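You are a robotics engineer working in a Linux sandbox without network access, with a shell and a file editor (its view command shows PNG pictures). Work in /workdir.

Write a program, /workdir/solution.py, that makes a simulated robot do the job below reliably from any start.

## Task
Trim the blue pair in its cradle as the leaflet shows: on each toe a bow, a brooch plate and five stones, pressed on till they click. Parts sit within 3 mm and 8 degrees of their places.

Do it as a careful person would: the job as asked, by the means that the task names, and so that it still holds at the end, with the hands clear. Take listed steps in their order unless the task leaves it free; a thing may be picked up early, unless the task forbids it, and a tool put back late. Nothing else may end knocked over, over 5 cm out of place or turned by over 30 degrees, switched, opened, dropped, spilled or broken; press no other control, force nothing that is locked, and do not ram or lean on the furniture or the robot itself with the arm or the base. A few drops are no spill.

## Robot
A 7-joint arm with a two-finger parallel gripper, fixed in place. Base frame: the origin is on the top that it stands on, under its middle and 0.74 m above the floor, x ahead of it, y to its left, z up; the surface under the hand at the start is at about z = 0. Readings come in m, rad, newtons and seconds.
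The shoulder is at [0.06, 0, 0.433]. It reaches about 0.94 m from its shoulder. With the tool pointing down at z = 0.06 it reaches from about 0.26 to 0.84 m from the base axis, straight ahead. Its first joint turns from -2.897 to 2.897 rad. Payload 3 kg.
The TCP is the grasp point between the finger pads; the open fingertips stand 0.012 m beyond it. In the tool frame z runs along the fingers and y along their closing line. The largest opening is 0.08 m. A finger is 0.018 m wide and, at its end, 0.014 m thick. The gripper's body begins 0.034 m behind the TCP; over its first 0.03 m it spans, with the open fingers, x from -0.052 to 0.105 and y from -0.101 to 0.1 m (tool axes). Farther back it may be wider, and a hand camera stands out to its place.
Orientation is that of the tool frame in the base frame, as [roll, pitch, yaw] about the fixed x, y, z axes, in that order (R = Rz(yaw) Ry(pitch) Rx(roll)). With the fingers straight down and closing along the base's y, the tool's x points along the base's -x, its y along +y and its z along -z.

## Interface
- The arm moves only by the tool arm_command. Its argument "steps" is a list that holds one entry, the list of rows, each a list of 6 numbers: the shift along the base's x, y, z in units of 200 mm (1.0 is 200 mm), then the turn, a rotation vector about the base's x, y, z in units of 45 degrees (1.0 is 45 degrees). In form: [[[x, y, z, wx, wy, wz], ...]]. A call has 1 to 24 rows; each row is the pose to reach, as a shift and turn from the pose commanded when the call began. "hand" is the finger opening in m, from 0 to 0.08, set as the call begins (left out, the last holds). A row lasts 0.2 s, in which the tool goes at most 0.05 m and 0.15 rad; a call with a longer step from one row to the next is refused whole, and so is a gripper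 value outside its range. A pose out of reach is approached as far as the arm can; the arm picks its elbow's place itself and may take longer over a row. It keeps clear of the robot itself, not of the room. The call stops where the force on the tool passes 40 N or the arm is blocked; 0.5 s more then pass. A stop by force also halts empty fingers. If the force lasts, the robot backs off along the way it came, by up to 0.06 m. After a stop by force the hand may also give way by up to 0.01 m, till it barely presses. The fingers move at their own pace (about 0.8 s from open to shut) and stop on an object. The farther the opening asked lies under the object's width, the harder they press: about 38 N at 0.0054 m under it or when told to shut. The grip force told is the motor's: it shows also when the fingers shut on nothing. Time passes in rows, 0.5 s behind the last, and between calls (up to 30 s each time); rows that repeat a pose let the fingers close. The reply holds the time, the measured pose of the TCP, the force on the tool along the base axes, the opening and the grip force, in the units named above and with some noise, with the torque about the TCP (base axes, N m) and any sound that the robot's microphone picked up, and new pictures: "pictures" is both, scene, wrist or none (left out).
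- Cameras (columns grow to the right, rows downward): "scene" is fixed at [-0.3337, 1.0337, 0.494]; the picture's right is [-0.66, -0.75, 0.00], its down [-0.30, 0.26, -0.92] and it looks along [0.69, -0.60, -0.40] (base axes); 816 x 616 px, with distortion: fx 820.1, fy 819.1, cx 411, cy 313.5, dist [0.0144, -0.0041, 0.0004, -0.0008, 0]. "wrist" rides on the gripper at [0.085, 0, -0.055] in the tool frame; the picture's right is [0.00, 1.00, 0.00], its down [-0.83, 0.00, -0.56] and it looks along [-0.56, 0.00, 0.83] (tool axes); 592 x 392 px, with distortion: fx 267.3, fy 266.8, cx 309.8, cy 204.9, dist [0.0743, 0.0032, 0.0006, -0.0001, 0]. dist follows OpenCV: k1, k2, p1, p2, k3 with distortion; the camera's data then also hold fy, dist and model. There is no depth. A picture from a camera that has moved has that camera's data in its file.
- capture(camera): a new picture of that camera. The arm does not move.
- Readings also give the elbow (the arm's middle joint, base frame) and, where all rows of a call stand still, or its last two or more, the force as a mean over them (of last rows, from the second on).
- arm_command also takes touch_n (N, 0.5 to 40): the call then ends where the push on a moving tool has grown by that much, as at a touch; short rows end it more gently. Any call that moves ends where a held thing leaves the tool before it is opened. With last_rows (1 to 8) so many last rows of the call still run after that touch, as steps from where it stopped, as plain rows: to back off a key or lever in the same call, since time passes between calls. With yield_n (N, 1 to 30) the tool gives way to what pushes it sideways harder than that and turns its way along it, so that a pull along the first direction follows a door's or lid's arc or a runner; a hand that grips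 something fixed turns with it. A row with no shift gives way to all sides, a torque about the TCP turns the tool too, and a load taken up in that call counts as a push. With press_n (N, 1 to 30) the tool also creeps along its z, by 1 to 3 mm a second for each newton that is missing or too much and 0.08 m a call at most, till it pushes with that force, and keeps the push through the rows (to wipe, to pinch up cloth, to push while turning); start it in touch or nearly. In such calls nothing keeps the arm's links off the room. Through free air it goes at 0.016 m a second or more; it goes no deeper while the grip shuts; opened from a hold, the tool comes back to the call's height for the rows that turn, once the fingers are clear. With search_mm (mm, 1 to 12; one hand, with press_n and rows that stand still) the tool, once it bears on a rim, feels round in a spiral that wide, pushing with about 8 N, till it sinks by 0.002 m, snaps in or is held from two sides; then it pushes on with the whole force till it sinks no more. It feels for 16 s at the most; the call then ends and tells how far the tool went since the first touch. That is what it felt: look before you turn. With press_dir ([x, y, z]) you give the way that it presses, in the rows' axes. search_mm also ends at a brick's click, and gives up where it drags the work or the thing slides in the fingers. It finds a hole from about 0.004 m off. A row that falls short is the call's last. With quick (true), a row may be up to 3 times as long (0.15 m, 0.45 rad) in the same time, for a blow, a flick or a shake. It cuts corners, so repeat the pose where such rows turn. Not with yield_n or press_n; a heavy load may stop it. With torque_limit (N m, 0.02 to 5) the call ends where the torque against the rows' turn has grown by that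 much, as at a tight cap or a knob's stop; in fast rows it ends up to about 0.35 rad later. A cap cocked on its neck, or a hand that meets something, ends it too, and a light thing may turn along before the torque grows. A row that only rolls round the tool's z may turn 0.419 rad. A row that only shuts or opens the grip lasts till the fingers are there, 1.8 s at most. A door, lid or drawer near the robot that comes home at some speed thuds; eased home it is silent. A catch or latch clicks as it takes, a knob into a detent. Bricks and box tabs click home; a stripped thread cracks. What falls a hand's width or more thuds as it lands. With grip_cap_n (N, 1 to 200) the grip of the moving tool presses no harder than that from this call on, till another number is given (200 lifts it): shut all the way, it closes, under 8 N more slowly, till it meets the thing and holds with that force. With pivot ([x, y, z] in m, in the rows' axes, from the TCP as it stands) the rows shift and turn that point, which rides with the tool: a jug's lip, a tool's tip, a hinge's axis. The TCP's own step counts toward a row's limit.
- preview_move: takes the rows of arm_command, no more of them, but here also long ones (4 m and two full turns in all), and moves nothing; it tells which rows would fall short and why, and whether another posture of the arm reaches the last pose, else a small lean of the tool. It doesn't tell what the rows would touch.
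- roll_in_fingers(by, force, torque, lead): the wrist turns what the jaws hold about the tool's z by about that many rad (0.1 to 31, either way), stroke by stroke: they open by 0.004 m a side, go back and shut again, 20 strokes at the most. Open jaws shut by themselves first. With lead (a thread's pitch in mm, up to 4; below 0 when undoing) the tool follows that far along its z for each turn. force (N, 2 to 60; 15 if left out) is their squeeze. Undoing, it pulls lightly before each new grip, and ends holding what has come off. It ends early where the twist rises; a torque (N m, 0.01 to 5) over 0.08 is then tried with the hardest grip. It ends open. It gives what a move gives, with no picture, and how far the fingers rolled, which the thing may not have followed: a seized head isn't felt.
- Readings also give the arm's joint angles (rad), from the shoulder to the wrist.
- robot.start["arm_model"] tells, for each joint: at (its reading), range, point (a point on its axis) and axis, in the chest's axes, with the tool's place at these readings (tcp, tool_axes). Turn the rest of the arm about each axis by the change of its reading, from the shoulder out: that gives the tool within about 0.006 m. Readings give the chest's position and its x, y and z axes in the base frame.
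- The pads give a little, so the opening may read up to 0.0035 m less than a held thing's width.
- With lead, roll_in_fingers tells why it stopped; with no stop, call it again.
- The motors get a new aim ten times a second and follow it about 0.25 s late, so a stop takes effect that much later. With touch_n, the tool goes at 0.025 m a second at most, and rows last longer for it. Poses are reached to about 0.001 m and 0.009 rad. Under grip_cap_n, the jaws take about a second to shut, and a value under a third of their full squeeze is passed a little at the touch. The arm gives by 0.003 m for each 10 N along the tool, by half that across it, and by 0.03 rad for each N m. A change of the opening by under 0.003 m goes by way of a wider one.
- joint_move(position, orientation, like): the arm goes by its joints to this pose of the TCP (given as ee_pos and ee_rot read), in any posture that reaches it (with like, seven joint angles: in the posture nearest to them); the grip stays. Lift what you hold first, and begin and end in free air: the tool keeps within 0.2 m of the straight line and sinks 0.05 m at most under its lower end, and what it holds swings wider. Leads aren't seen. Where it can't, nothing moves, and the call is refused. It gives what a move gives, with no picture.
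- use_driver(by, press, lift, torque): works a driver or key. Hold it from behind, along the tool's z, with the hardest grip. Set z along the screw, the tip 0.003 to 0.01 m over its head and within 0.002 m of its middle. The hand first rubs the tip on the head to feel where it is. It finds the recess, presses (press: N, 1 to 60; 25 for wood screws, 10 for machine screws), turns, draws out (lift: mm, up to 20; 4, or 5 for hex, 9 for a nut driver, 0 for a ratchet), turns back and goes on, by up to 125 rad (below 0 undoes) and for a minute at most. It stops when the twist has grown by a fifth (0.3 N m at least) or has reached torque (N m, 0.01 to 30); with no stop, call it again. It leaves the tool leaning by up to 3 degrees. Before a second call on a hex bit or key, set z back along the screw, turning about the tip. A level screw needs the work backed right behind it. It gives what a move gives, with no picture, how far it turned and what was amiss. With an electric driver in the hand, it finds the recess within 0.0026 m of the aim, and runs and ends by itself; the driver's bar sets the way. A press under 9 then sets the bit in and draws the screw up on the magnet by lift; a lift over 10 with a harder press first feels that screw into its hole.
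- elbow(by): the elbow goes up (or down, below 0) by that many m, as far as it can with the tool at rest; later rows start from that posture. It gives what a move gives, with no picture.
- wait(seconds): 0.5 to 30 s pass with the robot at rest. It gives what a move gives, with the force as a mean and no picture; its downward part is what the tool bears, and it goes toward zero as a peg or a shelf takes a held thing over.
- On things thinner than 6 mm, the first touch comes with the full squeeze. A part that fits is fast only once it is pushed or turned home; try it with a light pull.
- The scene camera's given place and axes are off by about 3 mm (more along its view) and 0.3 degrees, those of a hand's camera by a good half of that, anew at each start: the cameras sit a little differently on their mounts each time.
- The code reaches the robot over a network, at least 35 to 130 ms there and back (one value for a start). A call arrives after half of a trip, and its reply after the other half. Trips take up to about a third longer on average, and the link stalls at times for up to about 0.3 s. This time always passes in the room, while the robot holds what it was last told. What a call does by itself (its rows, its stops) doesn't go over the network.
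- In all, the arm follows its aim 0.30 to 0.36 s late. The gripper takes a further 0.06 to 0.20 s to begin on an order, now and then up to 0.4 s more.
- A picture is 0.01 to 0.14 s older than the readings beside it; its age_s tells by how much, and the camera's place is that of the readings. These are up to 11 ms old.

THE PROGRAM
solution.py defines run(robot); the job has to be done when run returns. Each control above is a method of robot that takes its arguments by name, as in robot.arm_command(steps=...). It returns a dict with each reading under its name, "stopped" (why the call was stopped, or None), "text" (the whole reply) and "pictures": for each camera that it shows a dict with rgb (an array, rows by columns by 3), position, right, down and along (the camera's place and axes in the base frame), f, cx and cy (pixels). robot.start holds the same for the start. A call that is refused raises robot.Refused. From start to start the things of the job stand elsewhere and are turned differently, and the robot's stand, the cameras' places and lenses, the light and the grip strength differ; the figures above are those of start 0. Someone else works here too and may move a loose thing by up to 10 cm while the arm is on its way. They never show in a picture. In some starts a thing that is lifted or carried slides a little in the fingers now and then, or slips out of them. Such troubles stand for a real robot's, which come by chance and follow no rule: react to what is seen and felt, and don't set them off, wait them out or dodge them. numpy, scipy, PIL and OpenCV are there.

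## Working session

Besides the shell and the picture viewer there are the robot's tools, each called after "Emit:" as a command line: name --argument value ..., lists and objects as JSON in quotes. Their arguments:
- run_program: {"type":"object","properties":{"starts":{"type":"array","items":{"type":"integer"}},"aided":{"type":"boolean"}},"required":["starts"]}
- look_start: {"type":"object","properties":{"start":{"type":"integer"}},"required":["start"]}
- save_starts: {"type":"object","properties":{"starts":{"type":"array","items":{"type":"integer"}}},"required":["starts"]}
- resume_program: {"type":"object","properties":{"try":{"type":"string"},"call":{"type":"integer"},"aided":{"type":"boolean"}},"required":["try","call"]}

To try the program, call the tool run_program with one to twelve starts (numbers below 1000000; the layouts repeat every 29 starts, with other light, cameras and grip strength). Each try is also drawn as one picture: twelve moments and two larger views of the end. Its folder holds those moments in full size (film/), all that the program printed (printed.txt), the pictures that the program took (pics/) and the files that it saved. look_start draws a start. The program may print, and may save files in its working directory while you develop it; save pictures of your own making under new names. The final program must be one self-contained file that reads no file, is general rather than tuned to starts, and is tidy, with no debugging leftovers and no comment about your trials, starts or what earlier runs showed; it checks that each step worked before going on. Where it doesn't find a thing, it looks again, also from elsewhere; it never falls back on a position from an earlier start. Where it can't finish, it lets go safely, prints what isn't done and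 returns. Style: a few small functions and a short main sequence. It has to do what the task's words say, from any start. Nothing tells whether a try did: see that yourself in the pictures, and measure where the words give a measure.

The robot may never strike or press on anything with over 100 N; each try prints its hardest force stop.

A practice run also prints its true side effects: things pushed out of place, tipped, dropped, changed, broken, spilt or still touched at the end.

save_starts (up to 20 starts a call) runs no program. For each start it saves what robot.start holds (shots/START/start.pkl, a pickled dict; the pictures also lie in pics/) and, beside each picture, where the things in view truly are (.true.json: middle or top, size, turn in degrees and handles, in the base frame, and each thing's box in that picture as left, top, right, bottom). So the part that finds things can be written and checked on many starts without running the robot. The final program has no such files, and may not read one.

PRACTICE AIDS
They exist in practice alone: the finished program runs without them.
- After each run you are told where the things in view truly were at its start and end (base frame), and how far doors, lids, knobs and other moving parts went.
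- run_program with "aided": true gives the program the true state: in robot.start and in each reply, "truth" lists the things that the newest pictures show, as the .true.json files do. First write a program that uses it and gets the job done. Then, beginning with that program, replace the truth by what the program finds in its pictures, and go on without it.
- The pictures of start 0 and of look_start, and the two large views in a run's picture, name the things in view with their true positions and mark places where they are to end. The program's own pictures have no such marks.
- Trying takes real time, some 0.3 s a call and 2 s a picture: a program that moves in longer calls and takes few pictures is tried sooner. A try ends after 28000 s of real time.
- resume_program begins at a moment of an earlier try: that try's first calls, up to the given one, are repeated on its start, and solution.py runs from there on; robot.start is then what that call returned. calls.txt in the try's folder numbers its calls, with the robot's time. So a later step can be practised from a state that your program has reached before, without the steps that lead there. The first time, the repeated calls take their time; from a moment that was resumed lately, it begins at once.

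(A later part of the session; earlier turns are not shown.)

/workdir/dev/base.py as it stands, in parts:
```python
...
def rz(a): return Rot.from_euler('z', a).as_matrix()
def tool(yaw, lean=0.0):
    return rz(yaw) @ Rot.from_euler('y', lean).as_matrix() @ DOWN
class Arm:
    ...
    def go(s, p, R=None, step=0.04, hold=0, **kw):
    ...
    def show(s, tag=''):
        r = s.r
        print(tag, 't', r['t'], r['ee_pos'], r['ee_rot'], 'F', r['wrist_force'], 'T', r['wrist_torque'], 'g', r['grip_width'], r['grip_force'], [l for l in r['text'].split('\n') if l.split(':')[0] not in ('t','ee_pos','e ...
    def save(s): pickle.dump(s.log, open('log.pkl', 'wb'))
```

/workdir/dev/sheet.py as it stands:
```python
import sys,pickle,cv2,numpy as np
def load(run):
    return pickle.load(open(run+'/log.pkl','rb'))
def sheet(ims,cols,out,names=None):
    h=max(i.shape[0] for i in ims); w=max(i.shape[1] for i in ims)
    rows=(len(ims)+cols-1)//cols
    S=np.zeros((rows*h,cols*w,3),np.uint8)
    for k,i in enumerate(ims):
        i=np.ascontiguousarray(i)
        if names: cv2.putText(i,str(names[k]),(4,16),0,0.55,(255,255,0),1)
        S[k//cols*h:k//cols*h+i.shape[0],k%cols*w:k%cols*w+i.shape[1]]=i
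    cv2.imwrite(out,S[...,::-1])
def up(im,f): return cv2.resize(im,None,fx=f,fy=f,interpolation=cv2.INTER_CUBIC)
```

View /workdir/v/a.png

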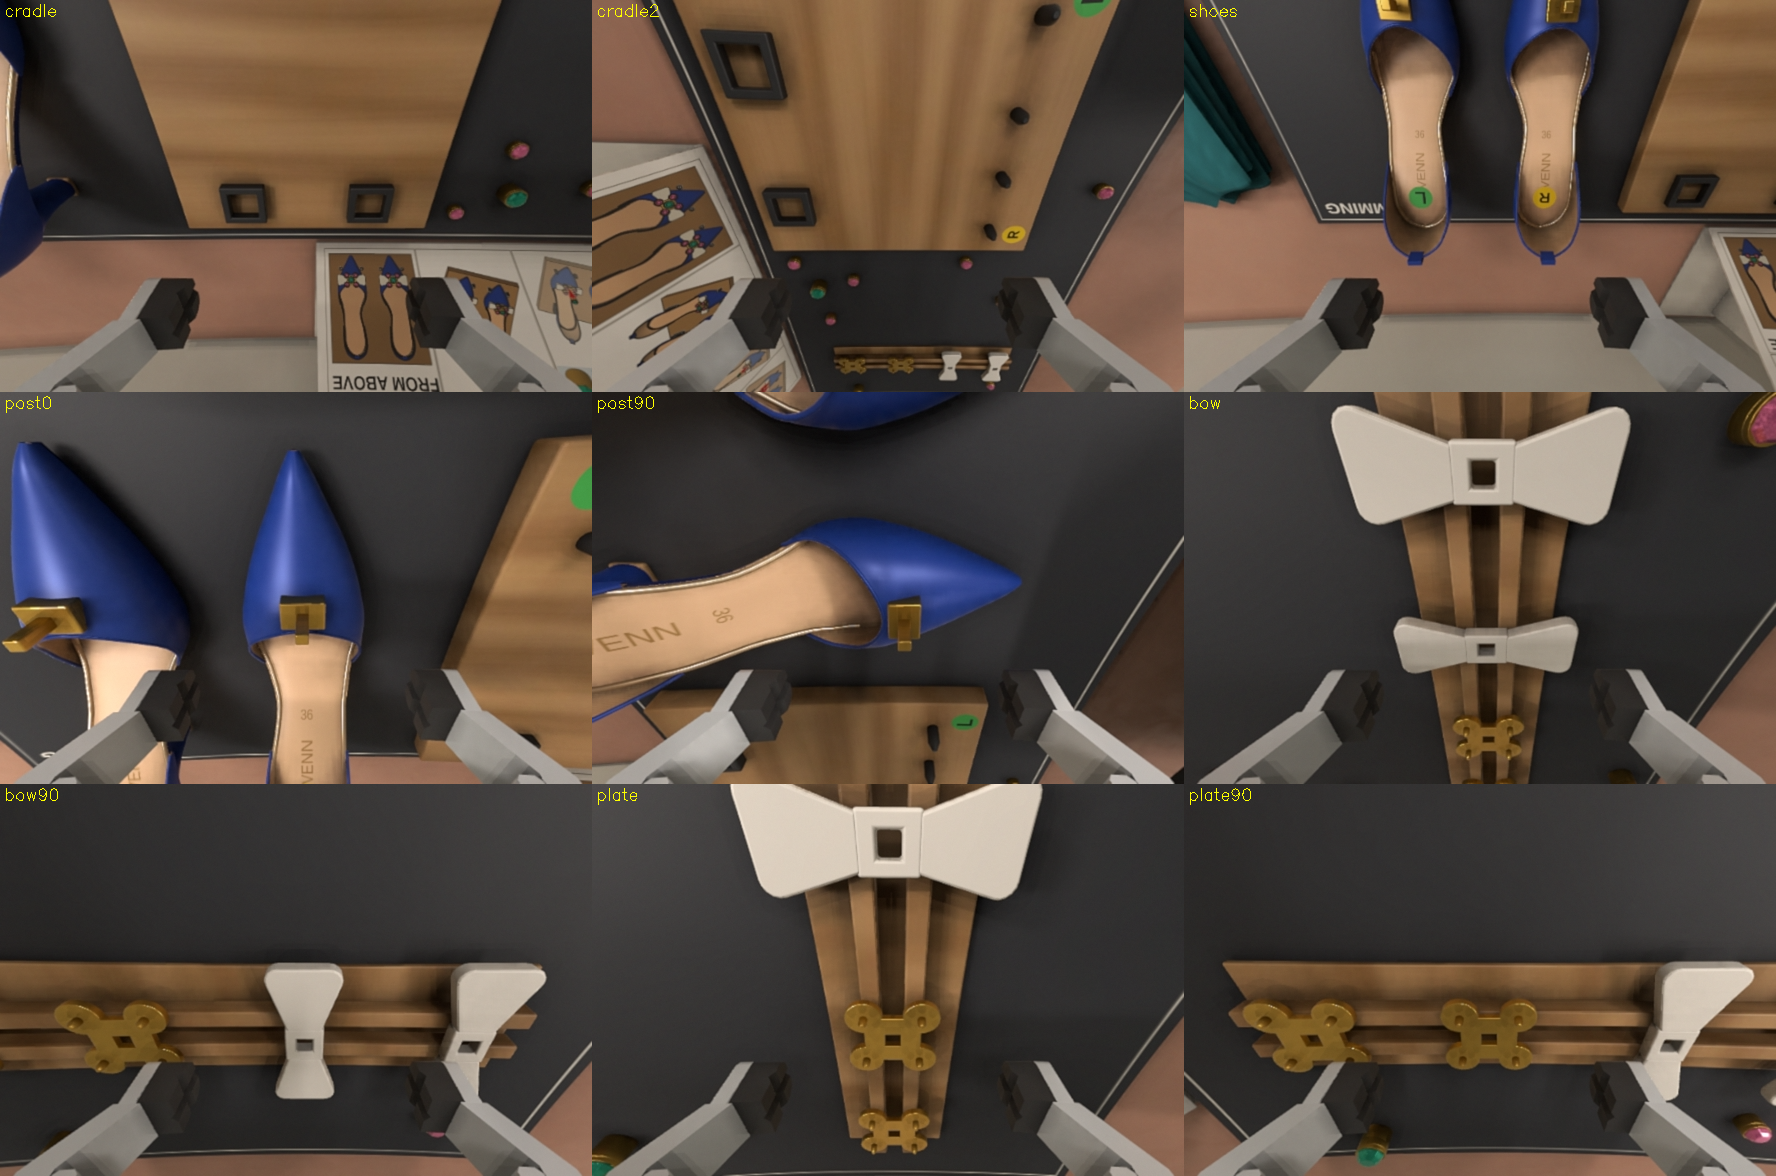

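```bash
cd /workdir; cat > dev/cam.py <<'EOF'
import numpy as np, cv2
class Cam:
    def __init__(s, pic):
        s.rgb = pic['rgb']; s.pos = np.array(pic['position'], float)
        s.R = np.array([pic['right'], pic['down'], pic['along']], float)
        s.f = np.array([pic['f'], pic.get('fy', pic['f'])]); s.c = np.array([pic['cx'], pic['cy']])
        s.dist = np.array(pic.get('dist', np.zeros(5)), float)
    def project(s, P):
        q = (np.asarray(P, float) - s.pos) @ s.R.T
        z = np.maximum(q[..., 2], 1e-4); x = q[..., 0] / z; y = q[..., 1] / z
        k1, k2, p1, p2, k3 = s.dist; r2 = x * x + y * y
        g = 1 + r2 * (k1 + r2 * (k2 + r2 * k3))
        return np.stack([x * g + 2 * p1 * x * y + p2 * (r2 + 2 * x * x), y * g + p1 * (r2 + 2 * y * y) + 2 * p2 * x * y], -1) * s.f + s.c
    def ray(s, uv):
        K = np.array([[s.f[0], 0, s.c[0]], [0, s.f[1], s.c[1]], [0, 0, 1]])
        n = cv2.undistortPointsIter(np.array(uv, float).reshape(-1, 1, 2), K, s.dist, None, None, (3, 50, 1e-9)).reshape(-1, 2)
        return (np.c_[n, np.ones(len(n))] @ s.R).reshape(np.shape(uv)[:-1] + (3,))
    def hit(s, uv, z):
        d = s.ray(uv); return s.pos + d * ((z - s.pos[2]) / d[..., 2:3])
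    def plane(s, o, u, v, half, res, grid=None):
        a = np.arange(-half[0], half[0] + 1e-9, res); b = np.arange(-half[1], half[1] + 1e-9, res)
        P = np.array(o) + a[None, :, None] * np.array(u) + b[:, None, None] * np.array(v)
        m = s.project(P).astype(np.float32)
        im = cv2.remap(s.rgb, m[..., 0], m[..., 1], cv2.INTER_CUBIC)
        if grid:
            o2 = im.copy()
            for k in range(-60, 61):
                col = (0, 255, 255) if k else (255, 0, 0)
                x = int(round((k * grid + half[0]) / res)); y = int(round((k * grid + half[1]) / res))
                cv2.line(o2, (x, 0), (x, len(b)), col, 1); cv2.line(o2, (0, y), (len(a), y), col, 1)
            im = cv2.addWeighted(im, 0.75, o2, 0.25, 0)
        return im
def triang(cams, uvs):
    A = np.zeros((3, 3)); b = np.zeros(3)
    for c, uv in zip(cams, uvs):
        d = c.ray(uv); d = d / np.linalg.norm(d); M = np.eye(3) - np.outer(d, d); A += M; b += M @ c.pos
    P = np.linalg.solve(A, b)
    return P, [np.round(c.project(P) - uv, 2) for c, uv in zip(cams, uvs)]
EOF
cat > dev/e2.py <<'EOF'
def run(robot):
    a = Arm(robot)
    def look(name, tgt, h, yaw, lean=0.0, back=0.012, up=0.17):
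        # camera h above the target, and 'back' behind it
        R = tool(yaw, lean)
        c = np.array(tgt) + [0, 0, h] - rz(yaw) @ [back, 0, 0]
        p = c - R @ np.array([0.085, 0, -0.055])
        if up: 
            a.go([a.p[0], a.p[1], max(a.p[2], up)])
            a.go([p[0], p[1], max(up, p[2])], R)
        a.go(p, R, hold=3); a.show(name)
        a.log.append((name, dict(a.r, pictures=robot.capture(camera='wrist')['pictures'])))
    for y in (0, 1.57, 3.14): look('cradle', [0.375, 0.22, 0.027], 0.24, y, back=0.11, up=0.22)
    look('shoes', [0.37, -0.05, 0.03], 0.27, 0, back=0.12, up=0.22)
    look('shoes', [0.37, -0.05, 0.03], 0.27, 1.57, back=0.1, up=0.22)
    look('side', [0.37, 0.0, 0.05], 0.10, -1.57, lean=-0.5, back=0.17, up=0.22)
    for y in (-1.3, 0, 1.57, 3.14): look('post', [0.315, 0.0, 0.065], 0.10, y, back=0.04, up=0.2)
    for y in (0, 1.57, 3.14): look('plate', [0.373, 0.58, 0.025], 0.09, y, back=0.03 if y else 0.05, up=0.12 if y else 0.2)
    for y in (0, 1.57, 3.14): look('bow', [0.23, 0.58, 0.025], 0.09, y, back=0.03, up=0.12)
    for y in (0, 1.57, 3.14): look('stone', [0.244, 0.436, 0.015], 0.085, y, back=0.04, up=0.12)
    a.go(a.p, hand=0.0, hold=5)
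    a.log.append(('shut', dict(a.r, pictures=robot.capture(camera='wrist')['pictures'])))
    a.save()
EOF
cat dev/base.py dev/e2.py > solution.py
```

```text
(no output)
```

Emit:
run_program --starts '[7]'

```text
start 7: the program ran to its end; ended at 126 s after 78 calls; force stops 0; side effects: none; picture: runs/004_start7/film.png
truly, at the start (base frame, m): shoe cradle middle [0.375, 0.22, 0.027], turned -90.0 degrees; blue left shoe middle [0.369, -0.115, 0.063], turned 90.0 degrees; blue right shoe middle [0.368, 0.0, 0.063], turned 90.0 degrees; white bow middle [0.23, 0.58, 0.024], turned -90.0 degrees; gold brooch plate middle [0.373, 0.58, 0.025], turned -90.0 degrees; white bow middle [0.298, 0.58, 0.024], turned -90.0 degrees; gold brooch plate middle [0.447, 0.58, 0.025], turned -90.0 degrees; pink stone middle [0.244, 0.436, 0.015], turned 21.0 degrees; pink stone middle [0.186, 0.432, 0.015], turned -121.0 degrees; pink stone middle [0.468, 0.474, 0.015], turned 28.0 degrees; pink stone middle [0.43, 0.396, 0.015], turned 67.0 degrees; green centre stone middle [0.473, 0.408, 0.018], turned -95.0 degrees; pink stone middle [0.494, 0.366, 0.015], turned -116.0 degrees; pink stone middle [0.186, 0.27, 0.015], turned -10.0 degrees; pink stone middle [0.298, 0.366, 0.015], turned -128.0 degrees; pink stone middle [0.22, 0.658, 0.015], turned 112.0 degrees
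truly, at the end (base frame, m): shoe cradle middle [0.375, 0.22, 0.027], turned -90.0 degrees; blue left shoe middle [0.369, -0.115, 0.063], turned 90.0 degrees; blue right shoe middle [0.368, 0.0, 0.063], turned 90.0 degrees; white bow middle [0.23, 0.58, 0.024], turned -90.0 degrees; gold brooch plate middle [0.373, 0.58, 0.025], turned -90.0 degrees; white bow middle [0.298, 0.58, 0.024], turned -90.0 degrees; gold brooch plate middle [0.447, 0.58, 0.025], turned -90.0 degrees; pink stone middle [0.244, 0.436, 0.015], turned 21.0 degrees; pink stone middle [0.186, 0.432, 0.015], turned -121.0 degrees; pink stone middle [0.468, 0.474, 0.015], turned 28.0 degrees; pink stone middle [0.43, 0.396, 0.015], turned 67.0 degrees; green centre stone middle [0.473, 0.408, 0.018], turned -95.0 degrees; pink stone middle [0.494, 0.366, 0.015], turned -116.0 degrees; pink stone middle [0.186, 0.27, 0.015], turned -10.0 degrees; pink stone middle [0.22, 0.658, 0.015], turned 112.0 degrees; green centre stone middle [0.447, 0.679, 0.018], turned -136.0 degrees
]', "joints allow a turn about the tool's z of: [3.142, -2.618]"]
post t 57.9 [0.3151, 0.0433, 0.1107] [3.14, 0.005, -1.574] F [0.1, -1.1, -0.6] T [0.04, -0.01, 0.0] g 0.0799 0.2 ['mean force: [0.19, -0.02, -0.85]', "joints allow a turn about the tool's z of: [4.712, -1.222]"]
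post t 61.8 [0.3114, 0.0353, 0.191] [3.14, 0.004, -1.312] F [0.9, 0.2, 0.0] T [-0.02, 0.02, -0.01] g 0.0799 0.1 ['out of reach, approached as far as the arm can: row 2 (row 2: joint 4 at its end (1 is at the shoulder); short by 0.011 m and 0.122 rad)', "joints allow a turn about the tool's z of: [4.538, -1.047]"]
plate t 68.7 [0.4067, 0.5789, 0.0588] [3.138, 0.0, -3.136] F [-1.1, -0.2, 0.4] T [0.01, 0.0, 0.02] g 0.0799 0.1 ['mean force: [0.29, 0.02, -0.24]', "joints allow a turn about the tool's z of: [1.571, -4.014]"]
plate t 74.9 [0.3749, 0.6352, 0.0604] [-3.14, 0.002, -1.569] F [0.8, 0.5, 0.5] T [0.03, 0.03, -0.01] g 0.0799 0.0 ['mean force: [0.22, 0.38, -0.38]', "joints allow a turn about the tool's z of: [2.967, -2.618]"]
plate t 81.1 [0.3168, 0.5806, 0.0602] [-3.14, -0.002, -0.003] F [0.9, -0.8, -0.6] T [0.0, 0.04, 0.01] g 0.0799 0.1 ['mean force: [0.07, 0.44, -0.43]', "joints allow a turn about the tool's z of: [4.712, -1.047]"]
bow t 89.6 [0.2838, 0.581, 0.059] [-3.136, -0.002, 3.141] F [0.1, -0.4, -0.4] T [0.01, 0.03, 0.01] g 0.0799 0.2 ['mean force: [-0.06, 0.39, -0.36]', "joints allow a turn about the tool's z of: [1.571, -4.189]"]
bow t 95.8 [0.2304, 0.6356, 0.0601] [-3.14, -0.005, -1.571] F [0.9, 0.6, -0.8] T [0.01, 0.02, 0.02] g 0.0799 0.1 ['mean force: [-0.19, 0.39, -0.39]', "joints allow a turn about the tool's z of: [2.967, -2.793]"]
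bow t 102.0 [0.1758, 0.5778, 0.0592] [3.135, 0.0, -0.005] F [-0.3, 0.1, 0.2] T [-0.02, -0.01, 0.0] g 0.0799 0.1 ['mean force: [-0.38, 0.09, -0.31]', "joints allow a turn about the tool's z of: [4.538, -1.396]"]
stone t 110.4 [0.2886, 0.4363, 0.0459] [-3.138, -0.001, -3.138] F [-0.2, -0.8, 0.1] T [0.0, 0.01, 0.02] g 0.0799 0.0 ['mean force: [0.22, 0.38, -0.91]', "joints allow a turn about the tool's z of: [1.745, -3.84]"]
stone t 116.6 [0.2448, 0.4806, 0.0469] [3.138, 0.002, -1.578] F [-0.3, 0.0, 0.2] T [-0.03, -0.04, 0.01] g 0.0799 0.0 ['mean force: [0.05, 0.4, -0.82]', "joints allow a turn about the tool's z of: [3.316, -2.443]"]
stone t 122.9 [0.1981, 0.4365, 0.0466] [3.138, 0.0, 0.004] F [-0.4, 0.6, -0.3] T [0.03, 0.0, 0.0] g 0.0799 0.0 ['mean force: [-0.38, 0.55, -0.84]', "joints allow a turn about the tool's z of: [4.887, -1.047]"]
```

```bash
cd /workdir; cut -c1-250 runs/004_start7/printed.txt | head -14; python3 -c "
import sys; sys.path.insert(0,'dev')
from sheet import *
L=load('runs/004_start7')
sel=[0,1,2,3,4,5,6,7,8]
sheet([L[i][1]['pictures']['wrist']['rgb'] for i in sel],3,'v/a.png',[(i,L[i][0]) for i in sel])
sel=[10,11,12,13,14,16,17,18,19]
sheet([L[i][1]['pictures']['wrist']['rgb'] for i in sel],3,'v/b.png',[(i,L[i][0]) for i in sel])
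"
```

```text
cradle t 4.1 [0.35, 0.2199, 0.2118] [-3.142, 0.0, -3.141] F [0.1, 0.3, 0.4] T [-0.01, -0.01, -0.01] g 0.0799 0.1 ['mean force: [0.0, 0.03, 0.11]', "joints allow a turn about the tool's z of: [1.396, -4.363]"]
cradle t 9.9 [0.3742, 0.1944, 0.2114] [3.14, -0.002, -1.569] F [0.2, -0.1, 0.4] T [-0.04, 0.02, 0.01] g 0.0799 0.0 ['mean force: [0.28, -0.07, -0.02]', "joints allow a turn about the tool's z of: [2.967, -2.618]"]
cradle t 15.8 [0.4002, 0.2204, 0.2118] [-3.138, 0.002, -0.004] F [-0.1, 0.1, 0.4] T [-0.06, 0.03, 0.0] g 0.0799 0.1 ['mean force: [0.07, -0.05, -0.27]', "joints allow a turn about the tool's z of: [4.712, -1.047]"]
shoes t 23.8 [0.3356, -0.05, 0.2452] [-3.142, -0.002, 3.14] F [0.2, -0.6, 0.2] T [0.02, 0.01, 0.03] g 0.0799 0.1 ['mean force: [0.1, 0.19, -0.04]', "joints allow a turn about the tool's z of: [1.571, -0.524]"]
shoes t 29.6 [0.3704, -0.0652, 0.2446] [3.141, -0.002, -1.573] F [0.6, 0.4, 0.0] T [0.03, -0.01, -0.01] g 0.0799 0.2 ['mean force: [0.07, 0.09, 0.07]', "joints allow a turn about the tool's z of: [4.538, -0.873]"]
side t 40.0 [0.3697, 0.0676, 0.1406] [-3.14, 0.499, 1.574] F [-0.2, 0.6, -0.1] T [0.0, -0.02, 0.01] g 0.0799 0.0 ['mean force: [0.23, 0.15, -1.1]', "joints allow a turn about the tool's z of: [0.698, -6.283]"]
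post t 45.0 [0.3269, -0.0435, 0.1089] [3.142, -0.002, 1.836] F [0.3, -0.7, -0.7] T [0.0, 0.01, 0.03] g 0.0799 0.0 ['mean force: [0.02, 0.02, -1.12]', "joints allow a turn about the tool's z of: [2.094, -3.84]"]
post t 51.2 [0.361, -0.0001, 0.1094] [3.136, 0.0, -3.14] F [0.0, 0.8, -1.5] T [-0.01, 0.0, 0.01] g 0.0799 0.1 ['mean force: [0.12, 0.25, -1.02]', "joints allow a turn about the tool's z of: [3.142, -2.618]"]
post t 57.9 [0.3151, 0.0433, 0.1107] [3.14, 0.005, -1.574] F [0.1, -1.1, -0.6] T [0.04, -0.01, 0.0] g 0.0799 0.2 ['mean force: [0.19, -0.02, -0.85]', "joints allow a turn about the tool's z of: [4.712, -1.222]"]
post t 61.8 [0.3114, 0.0353, 0.191] [3.14, 0.004, -1.312] F [0.9, 0.2, 0.0] T [-0.02, 0.02, -0.01] g 0.0799 0.1 ['out of reach, approached as far as the arm can: row 2 (row 2: joint 4 at its end (1 is at the shoulder); short by 0.011 m and 0.122 rad)
plate t 68.7 [0.4067, 0.5789, 0.0588] [3.138, 0.0, -3.136] F [-1.1, -0.2, 0.4] T [0.01, 0.0, 0.02] g 0.0799 0.1 ['mean force: [0.29, 0.02, -0.24]', "joints allow a turn about the tool's z of: [1.571, -4.014]"]
plate t 74.9 [0.3749, 0.6352, 0.0604] [-3.14, 0.002, -1.569] F [0.8, 0.5, 0.5] T [0.03, 0.03, -0.01] g 0.0799 0.0 ['mean force: [0.22, 0.38, -0.38]', "joints allow a turn about the tool's z of: [2.967, -2.618]"]
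plate t 81.1 [0.3168, 0.5806, 0.0602] [-3.14, -0.002, -0.003] F [0.9, -0.8, -0.6] T [0.0, 0.04, 0.01] g 0.0799 0.1 ['mean force: [0.07, 0.44, -0.43]', "joints allow a turn about the tool's z of: [4.712, -1.047]"]
bow t 89.6 [0.2838, 0.581, 0.059] [-3.136, -0.002, 3.141] F [0.1, -0.4, -0.4] T [0.01, 0.03, 0.01] g 0.0799 0.2 ['mean force: [-0.06, 0.39, -0.36]', "joints allow a turn about the tool's z of: [1.571, -4.189]"]
```

View /workdir/v/a.png

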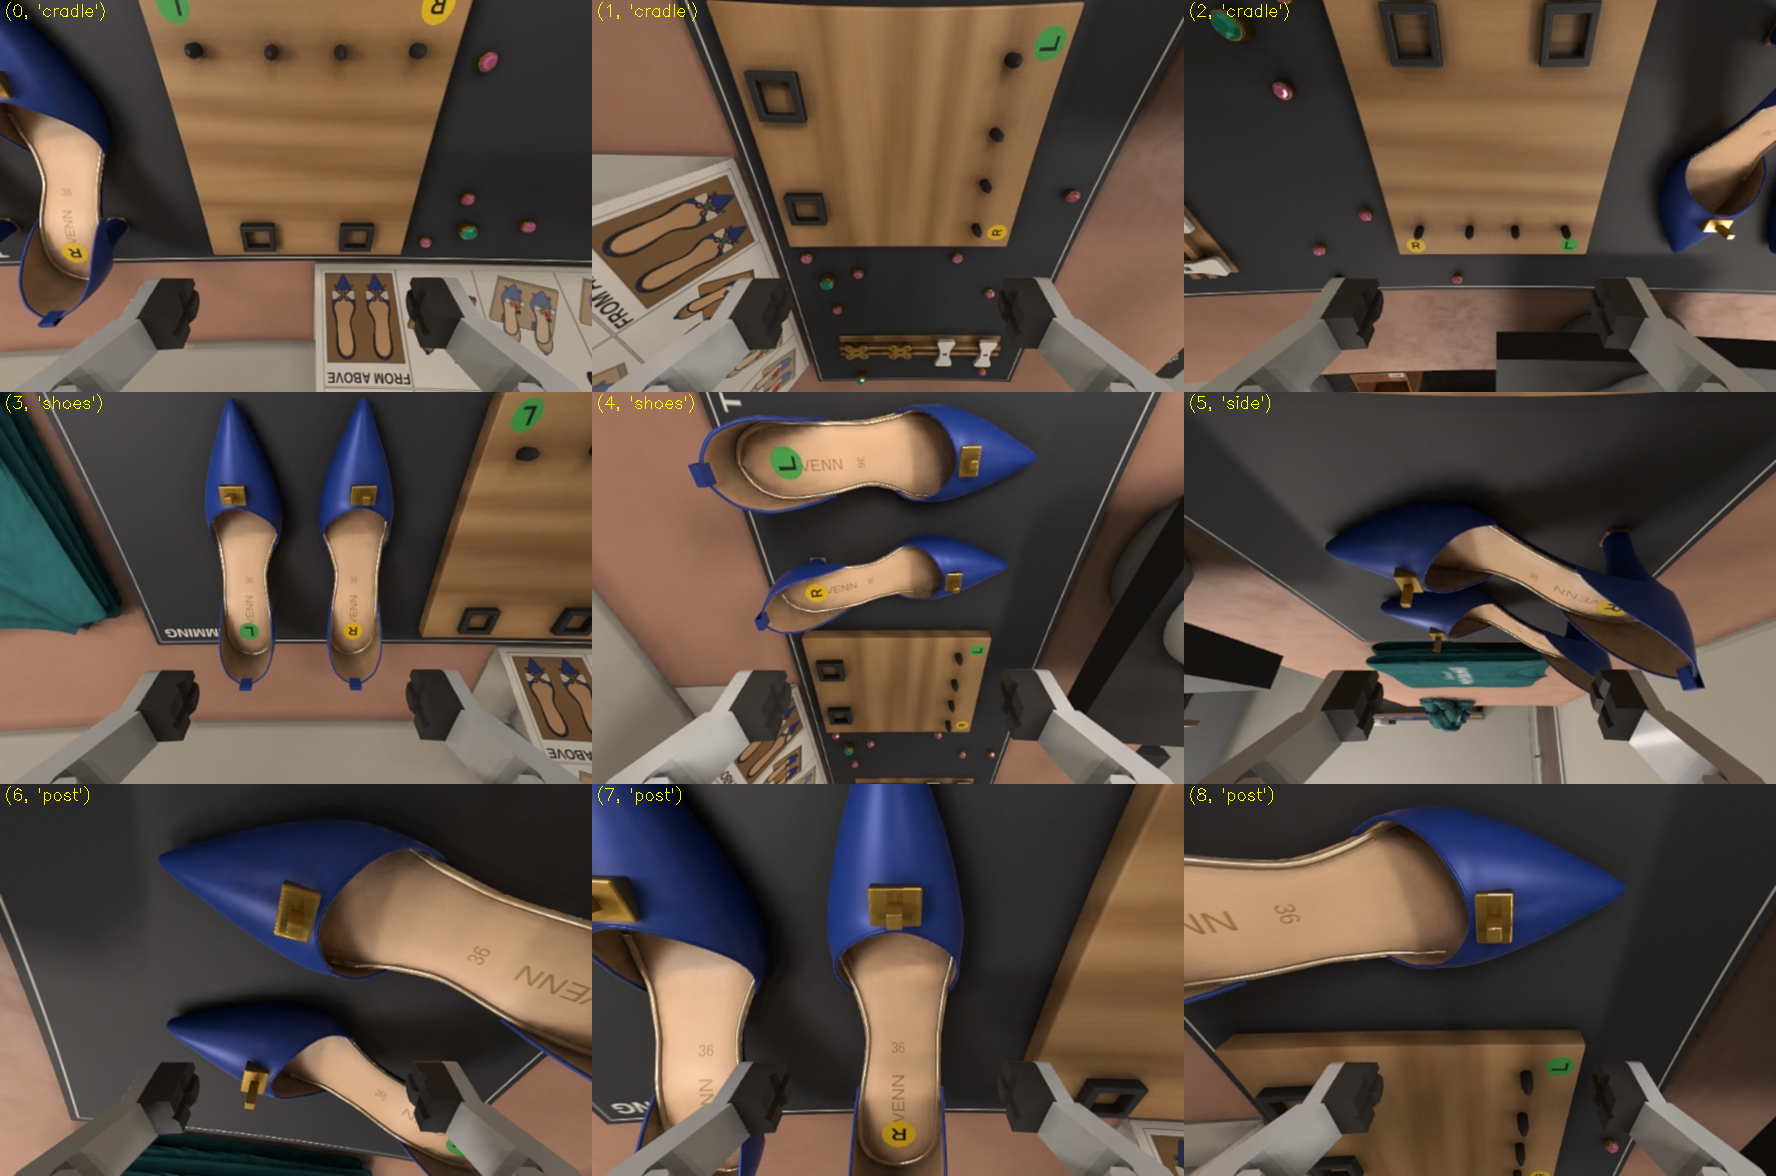

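View /workdir/v/b.png

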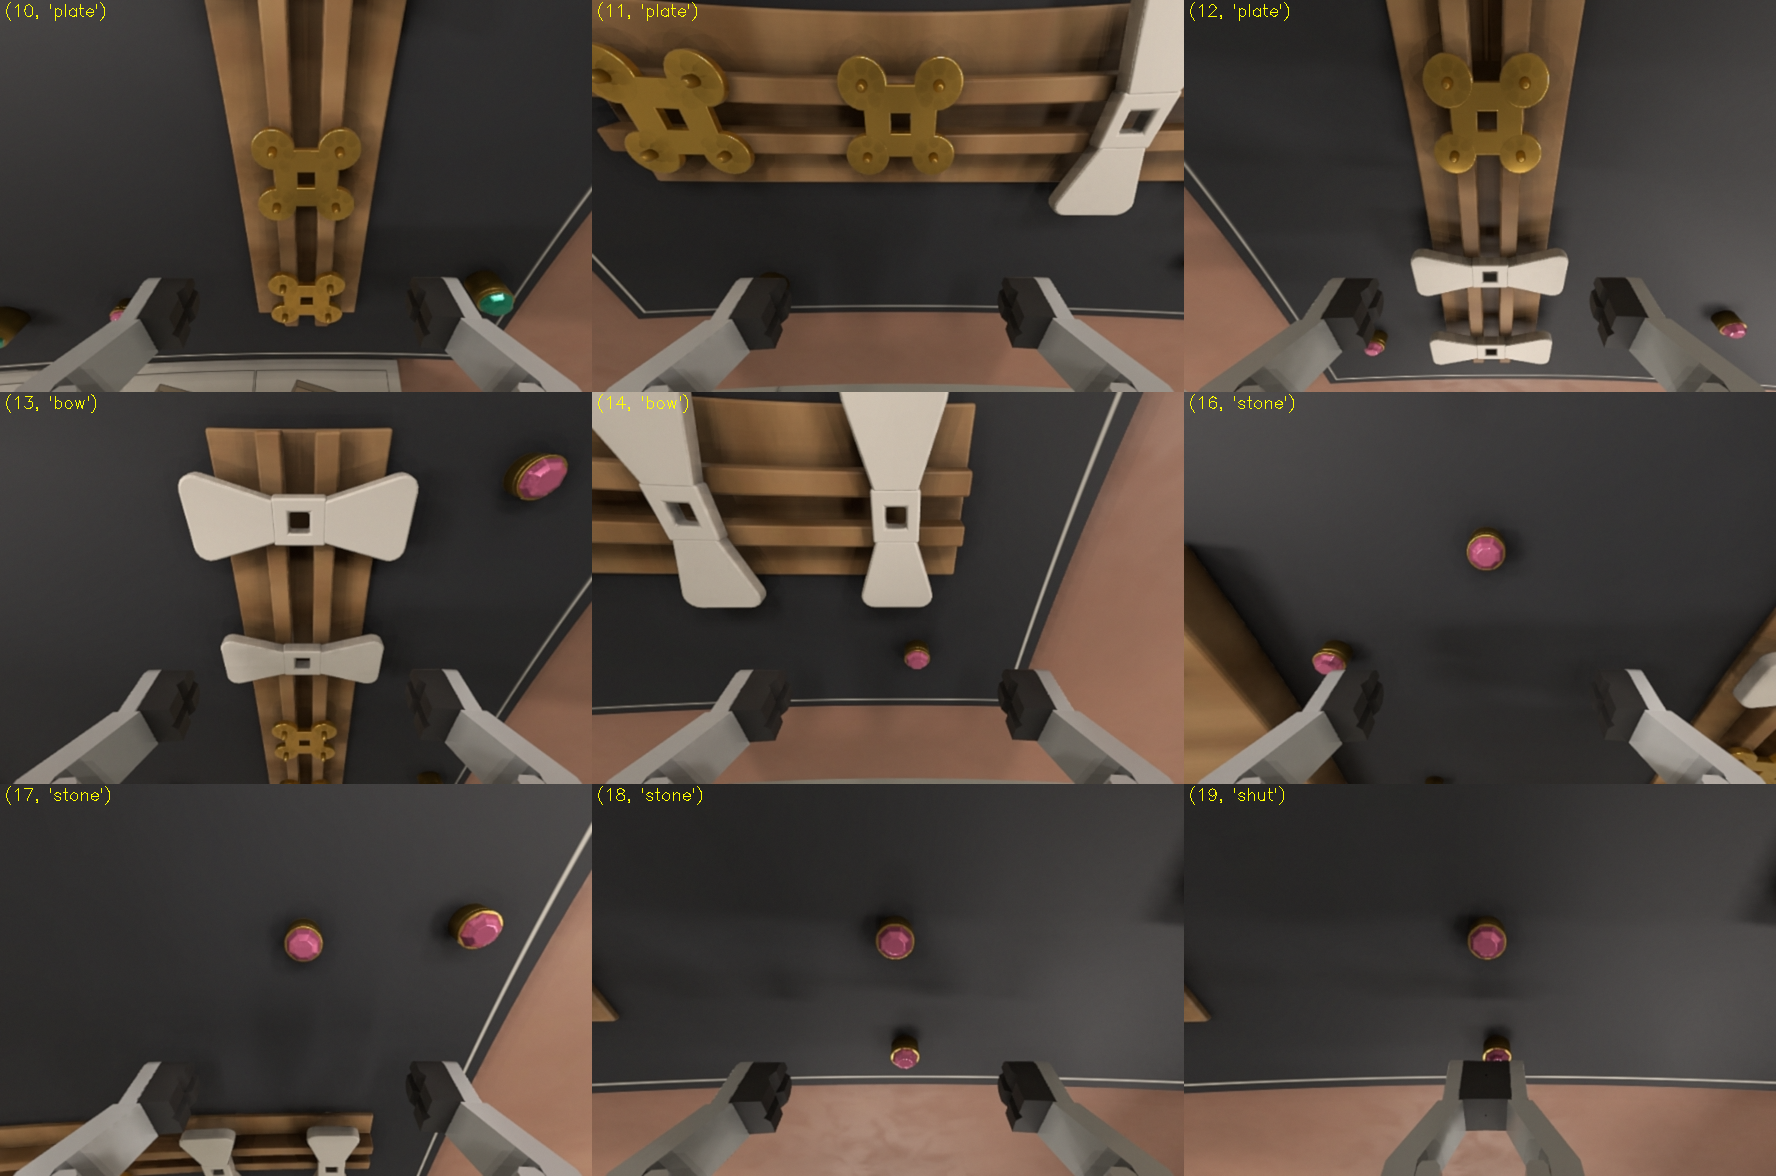

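```bash
cd /workdir; python3 -c "
import sys; sys.path.insert(0,'dev')
from sheet import *; from cam import *
L=load('runs/004_start7'); C=[Cam(l[1]['pictures']['wrist']) for l in L]
X,Y=[1,0,0],[0,-1,0]
ims=[C[i].plane([0.373,0.58,0.024],X,Y,(0.025,0.025),0.0001,0.005) for i in (10,11,12)]
ims+=[C[i].plane([0.315,0.0,0.06],X,Y,(0.025,0.025),0.0001,0.005) for i in (6,7,8)]
sheet(ims,3,'v/a.png')
from scipy.spatial.transform import Rotation as Rot
for l,c in list(zip(L,C))[:4]:
    R=Rot.from_euler('xyz',l[1]['ee_rot']).as_matrix()
    print(R.T@(c.pos-l[1]['ee_pos']), (c.R@R).round(4).ravel())
"
```

```text
[ 0.08480058 -0.00092734 -0.05500038] [ 1.300e-03  1.000e+00  3.000e-04 -8.265e-01  1.200e-03 -5.629e-01
 -5.629e-01  4.000e-04  8.265e-01]
[ 0.08581057 -0.00035889 -0.05472913] [ 1.300e-03  1.000e+00  1.300e-03 -8.266e-01  1.700e-03 -5.630e-01
 -5.630e-01 -4.000e-04  8.266e-01]
[ 0.08519575  0.00106093 -0.05507467] [ 1.100e-03  1.000e+00 -1.000e-03 -8.269e-01  3.000e-04 -5.623e-01
 -5.623e-01  1.300e-03  8.269e-01]
[ 0.08520853 -0.00111312 -0.05503015] [-0.000e+00  1.000e+00  7.000e-04 -8.263e-01  3.000e-04 -5.633e-01
 -5.633e-01 -5.000e-04  8.263e-01]
```

View /workdir/v/a.png

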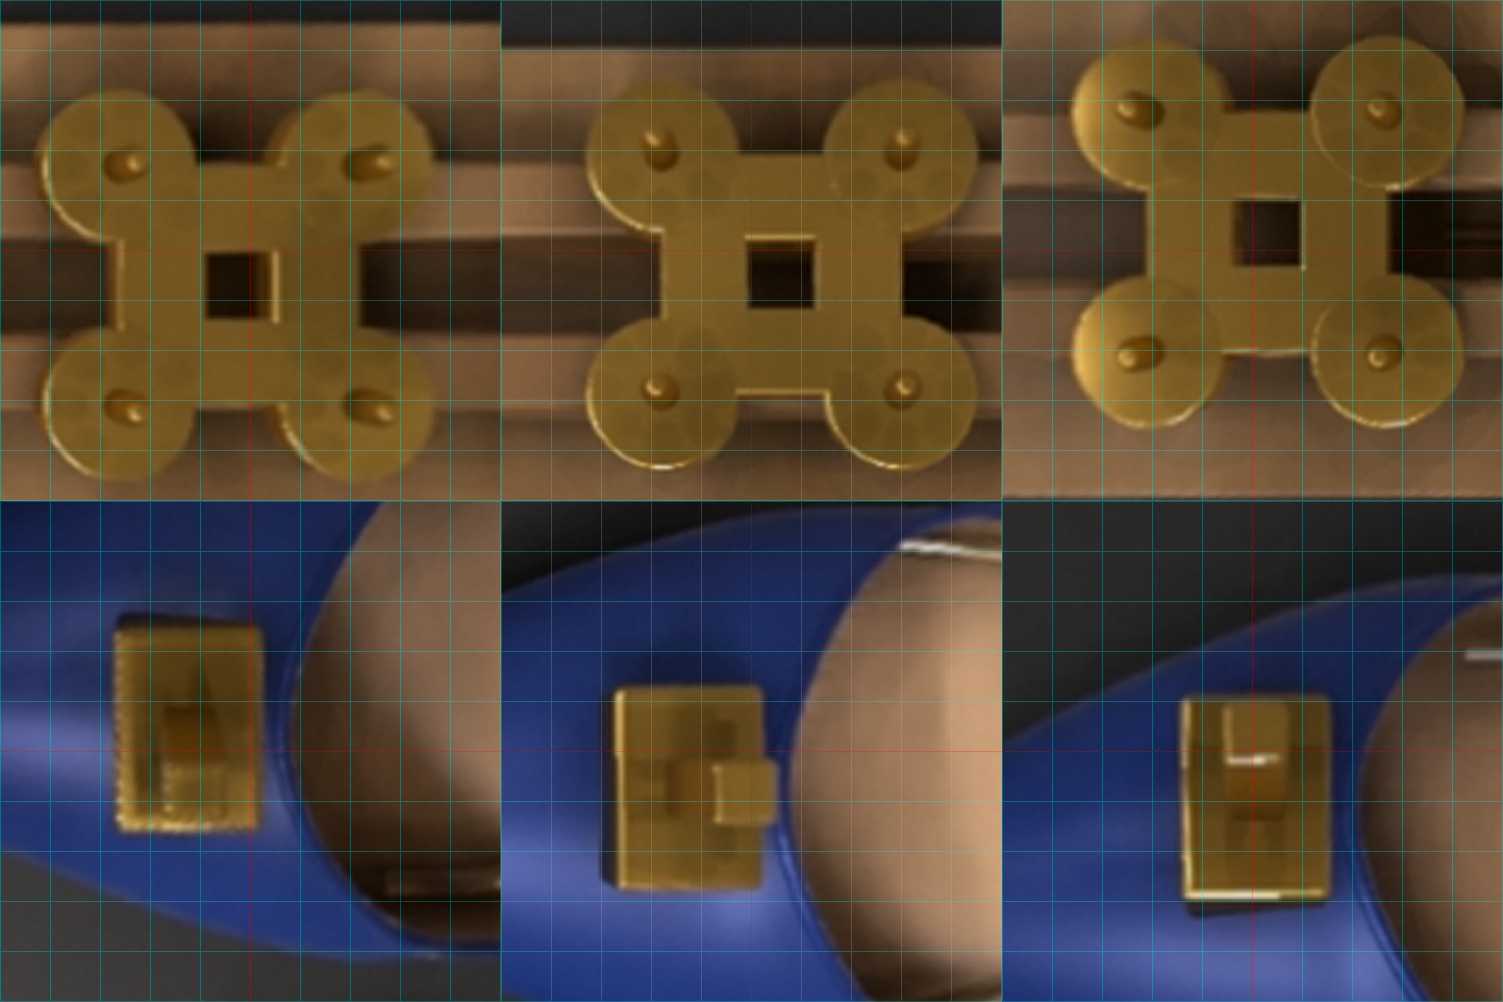

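```bash
cd /workdir; python3 -c "
import sys; sys.path.insert(0,'dev')
from sheet import *; from cam import *
np.set_printoptions(precision=2,suppress=True,linewidth=200)
L=load('runs/004_start7'); C=[Cam(l[1]['pictures']['wrist']) for l in L]
from scipy.spatial.transform import Rotation as Rot
a=np.arctan2(0.5629,0.8265)
M=np.array([[0,1,0],[-np.cos(a),0,-np.sin(a)],[-np.sin(a),0,np.cos(a)]])
for l,c in list(zip(L,C)):
    R=Rot.from_euler('xyz',l[1]['ee_rot']).as_matrix()
    e=R.T@(c.pos-l[1]['ee_pos'])-[0.085,0,-0.055]
    w=Rot.from_matrix((c.R@R).T@M).as_rotvec()
    print(l[0],'yaw %.2f'%l[1]['ee_rot'][2],'tool',e*1000,'base',R@e*1000,'rot tool',w*1000,'base',R@w*1000, l[1]['pictures']['wrist']['age_s'])
for i in range(12):
    s=pickle.load(open(f'shots/{i}/start.pkl','rb')); c=Cam(s['pictures']['wrist'])
    R=Rot.from_euler('xyz',s['ee_rot']).as_matrix()
    e=R.T@(c.pos-s['ee_pos'])-[0.085,0,-0.055]
    print(i,e*1000,Rot.from_matrix((c.R@R).T@M).as_rotvec()*1000,c.f,c.c,c.dist)
"
```

```text
cradle yaw -3.14 tool [-0.2  -0.93 -0.  ] base [ 0.2  -0.93  0.  ] rot tool [ 0.32  0.   -1.29] base [-0.32 -0.    1.29] 0.082
cradle yaw -1.57 tool [ 0.81 -0.36  0.27] base [ 0.36 -0.81 -0.27] rot tool [ 1.3  -0.   -1.24] base [ 0.01 -1.3   1.24] 0.067
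cradle yaw -0.00 tool [ 0.2   1.06 -0.07] base [ 0.19 -1.06  0.07] rot tool [-0.97  0.77 -1.04] base [-0.97 -0.77  1.04] 0.073
shoes yaw 3.14 tool [ 0.21 -1.11 -0.03] base [-0.21 -1.11  0.03] rot tool [ 0.68 -0.42  0.01] base [-0.68 -0.42 -0.01] 0.078
shoes yaw -1.57 tool [ 1.01 -0.26  0.07] base [ 0.25 -1.01 -0.07] rot tool [ 1.38  0.58 -1.91] base [-0.58 -1.38  1.91] 0.087
side yaw 1.57 tool [-1.1   0.33  0.39] base [ 0.34 -1.16  0.18] rot tool [-1.13  0.49 -0.59] base [ 0.49 -0.71  1.06] 0.082
post yaw 1.84 tool [-0.74 -0.07  0.07] base [ 0.13 -0.73 -0.07] rot tool [-1.64 -0.72 -0.38] base [-0.27 -1.77  0.37] 0.077
post yaw -3.14 tool [-0.2  -1.06  0.09] base [ 0.2  -1.06 -0.1 ] rot tool [ 0.57  0.72 -1.44] base [-0.57  0.71  1.45] 0.086
post yaw -1.57 tool [ 0.82 -0.49 -0.03] base [ 0.49 -0.83  0.03] rot tool [-0.02  0.76 -1.06] base [-0.76  0.02  1.06] 0.063
post yaw -1.31 tool [ 1.18  0.41 -0.04] base [-0.09 -1.24  0.04] rot tool [ 0.36  1.74 -0.08] base [-1.59 -0.79  0.08] 0.078
plate yaw -3.14 tool [-0.39 -0.73 -0.3 ] base [ 0.4  -0.73  0.3 ] rot tool [ 0.91 -0.41 -0.05] base [-0.91 -0.41  0.05] 0.082
plate yaw -1.57 tool [ 1.09 -0.33 -0.07] base [ 0.33 -1.09  0.07] rot tool [-0.05  0.92 -0.54] base [-0.92  0.04  0.54] 0.068
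plate yaw -0.00 tool [ 0.31  1.06 -0.13] base [ 0.31 -1.06  0.13] rot tool [-0.74  1.49 -0.59] base [-0.75 -1.49  0.59] 0.064
bow yaw 3.14 tool [-0.09 -1.26 -0.02] base [ 0.09 -1.26  0.03] rot tool [ 0.67 -0.06 -1.19] base [-0.67 -0.06  1.19] 0.064
bow yaw -1.57 tool [ 1.08 -0.1   0.13] base [ 0.1  -1.08 -0.12] rot tool [ 1.02  1.49 -0.82] base [-1.49 -1.01  0.82] 0.073
bow yaw -0.01 tool [ 0.2   1.04 -0.09] base [ 0.2  -1.04  0.1 ] rot tool [ 0.19  1.66 -0.85] base [ 0.18 -1.65  0.86] 0.092
stone yaw -3.14 tool [-0.34 -0.99 -0.11] base [ 0.35 -0.99  0.12] rot tool [ 0.    1.67 -0.99] base [-0.01  1.67  0.99] 0.071
stone yaw -1.58 tool [ 1.49 -0.33 -0.17] base [ 0.32 -1.49  0.17] rot tool [ 0.48  0.43 -1.21] base [-0.43 -0.48  1.21] 0.091
stone yaw 0.00 tool [0.4  1.24 0.  ] base [ 0.4  -1.24  0.  ] rot tool [ 0.41  1.72 -0.97] base [ 0.41 -1.71  0.97] 0.094
shut yaw 0.00 tool [0.4  1.24 0.  ] base [ 0.4  -1.24  0.  ] rot tool [ 0.41  1.72 -0.92] base [ 0.41 -1.71  0.92] 0.078
0 [0.7  1.08 0.  ] [ 2.29  0.14 -2.7 ] [267.3 266.8] [309.8 204.9] [ 0.07  0.    0.   -0.    0.  ]
1 [-0.2  -1.47  0.2 ] [-0.27  0.86  0.7 ] [267.3 266.8] [309.8 204.9] [ 0.07  0.    0.   -0.    0.  ]
2 [-0.9   0.38  0.4 ] [1.5  0.08 1.2 ] [267.3 266.8] [309.8 204.9] [ 0.07  0.    0.   -0.    0.  ]
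3 [ 1.1   0.22 -0.1 ] [-1.27 -0.14 -0.21] [267.3 266.8] [309.8 204.9] [ 0.07  0.    0.   -0.    0.  ]
4 [ 1.1  -0.53  0.2 ] [-0.74  1.08  1.15] [267.3 266.8] [309.8 204.9] [ 0.07  0.    0.   -0.    0.  ]
5 [ 0.2   1.28 -0.1 ] [1.92 1.86 1.28] [267.3 266.8] [309.8 204.9] [ 0.07  0.    0.   -0.    0.  ]
6 [-1.3  0.8  0.1] [ 0.21 -0.14  2.36] [267.3 266.8] [309.8 204.9] [ 0.07  0.    0.   -0.    0.  ]
7 [-0.1  -1.13 -0.1 ] [ 0.43  0.   -1.42] [267.3 266.8] [309.8 204.9] [ 0.07  0.    0.   -0.    0.  ]
8 [ 1.4 -1.   0.2] [-0.26 -0.5   0.65] [267.3 266.8] [309.8 204.9] [ 0.07  0.    0.   -0.    0.  ]
9 [ 1.1  -0.33  0.1 ] [ 1.09  1.44 -0.83] [267.3 266.8] [309.8 204.9] [ 0.07  0.    0.   -0.    0.  ]
10 [0.9  0.52 0.1 ] [-0.38  1.   -0.81] [267.3 266.8] [309.8 204.9] [ 0.07  0.    0.   -0.    0.  ]
11 [-0.1  -1.37 -0.1 ] [-0.94  0.    1.08] [267.3 266.8] [309.8 204.9] [ 0.07  0.    0.   -0.    0.  ]
```

```bash
cd /workdir; cat > dev/fit0.py <<'EOF'
import sys; sys.path.insert(0,'dev')
from sheet import *; from cam import *
from scipy.spatial.transform import Rotation as Rot
from scipy.optimize import least_squares
from scipy import ndimage as ndi
np.set_printoptions(precision=2,suppress=True,linewidth=200)
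def mounted(pic,m):
    c=Cam(pic); c.pos=c.pos+c.R.T@m[3:]; c.R=Rot.from_rotvec(m[:3]).as_matrix()@c.R; return c
def blob(c,P,z,half,kind,res=0.0002):
    im=c.plane([P[0],P[1],z],[1,0,0],[0,1,0],(half,half),res).astype(float)
    R,G,B=im.transpose(2,0,1)
    ch={'pink':(R+B-2*G)/(R+G+B+20),'green':(G-R)/(R+G+B+20),'yellow':(G-B)/(R+G+B+20),'dark':-(R+G+B),'white':B}[kind]
    ch=cv2.GaussianBlur(ch,(0,0),1)
    t=(np.percentile(ch,97)+np.percentile(ch,30))/2
    lab,n=ndi.label(ndi.binary_fill_holes(ch>t)); k=np.argmax(np.bincount(lab.ravel())[1:])+1
    y,x=np.nonzero(lab==k)
    Q=np.array([P[0]-half+x.mean()*res,P[1]-half+y.mean()*res,z])
    return c.project(Q),Q,(np.ptp(x)*res*1000,np.ptp(y)*res*1000)
L=load('runs/004_start7'); pics=[l[1]['pictures']['wrist'] for l in L]
if __name__=='__main__':
    C=[Cam(p) for p in pics]
    ims=[C[i].plane([0.375,0.22,0.027],[1,0,0],[0,-1,0],(0.125,0.14),0.0004,0.01) for i in (0,1,2)]
    sheet(ims,3,'v/a.png')
    obs=[]
    for key,P,z,half,kind,views in [('stone',[0.244,0.436],0.017,0.012,'pink',(16,17,18)),('bow',[0.23,0.58],0.027,0.045,'white',(13,)),('bow2',[0.298,0.58],0.027,0.02,'white',()),('hole',[0.373,0.58],0.023,0.008,'dark',(10,11,12)),('L',[0.278,0.122],0.027,0.02,'green',(1,2,3,4,8)),('R',[0.278,0.318],0.027,0.02,'yellow',(1,2,4))]:
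        for i in views:
            uv,Q,s=blob(C[i],P,z,half,kind); print(key,i,Q*1000,np.array(s)); obs.append((key,i,uv,Q))
    keys=['stone','hole','L','R']; obs=[o for o in obs if o[0] in keys]
    P0=np.array([np.mean([o[3] for o in obs if o[0]==k],0) for k in keys])
    def res(x):
        P=P0+x[6:].reshape(-1,3)
        return np.r_[np.concatenate([mounted(pics[i],x[:6]).project(P[keys.index(k)])-uv for k,i,uv,_ in obs]),x[:3]/0.003*0.2,x[3:6]/0.002*0.2,(P[2:,2]-0.027)/0.0001*0.2]
    s=least_squares(res,np.zeros(6+3*len(keys)),x_scale=0.001)
    print(s.x[:6]*1000,(P0+s.x[6:].reshape(-1,3))*1000,s.fun)
    np.save('dev/m004.npy',s.x[:6])
EOF
python3 dev/fit0.py
```

```text
stone 16 [242.88 432.24  17.  ] [11. 11.]
stone 17 [246.96 433.45  17.  ] [11.  11.4]
stone 18 [245.45 437.77  17.  ] [11.  10.8]
bow 13 [227.93 575.75  27.  ] [28.6 72.8]
hole 10 [372.17 576.45  23.  ] [6.  6.6]
hole 11 [375.93 577.78  23.  ] [6.6 6.4]
hole 12 [374.23 581.8   23.  ] [6.4 6.4]
L 1 [266.17 125.36  27.  ] [18.  21.4]
L 2 [265.49 130.44  27.  ] [16.8 20.8]
L 3 [263.15 123.26  27.  ] [12.  21.4]
L 4 [265.97 124.21  27.  ] [17.4 20. ]
L 8 [265.79 125.23  27.  ] [17.2 21.2]
R 1 [266.28 308.56  27.  ] [18.2 21.6]
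R 2 [265.14 314.04  27.  ] [16.4 21.8]
R 4 [266.01 307.28  27.  ] [17.4 19.4]
[ 0.25 -1.21  1.22  2.64  1.18 -0.12] [[244.2  434.95  16.84]
 [373.22 579.03  23.32]
 [263.25 126.28  27.11]
 [262.71 310.79  26.89]] [ 0.02 -0.05  0.18  0.31  0.3  -0.24 -0.42 -0.27 -0.02  0.56  0.19 -0.2  -0.25  0.17  0.58  0.47  0.16 -0.94 -0.59  0.25 -0.77 -0.6  -0.04  0.43  0.51  0.3  -0.4   0.32  0.02 -0.08  0.08  0.26  0.12
 -0.01  0.21 -0.22]
```

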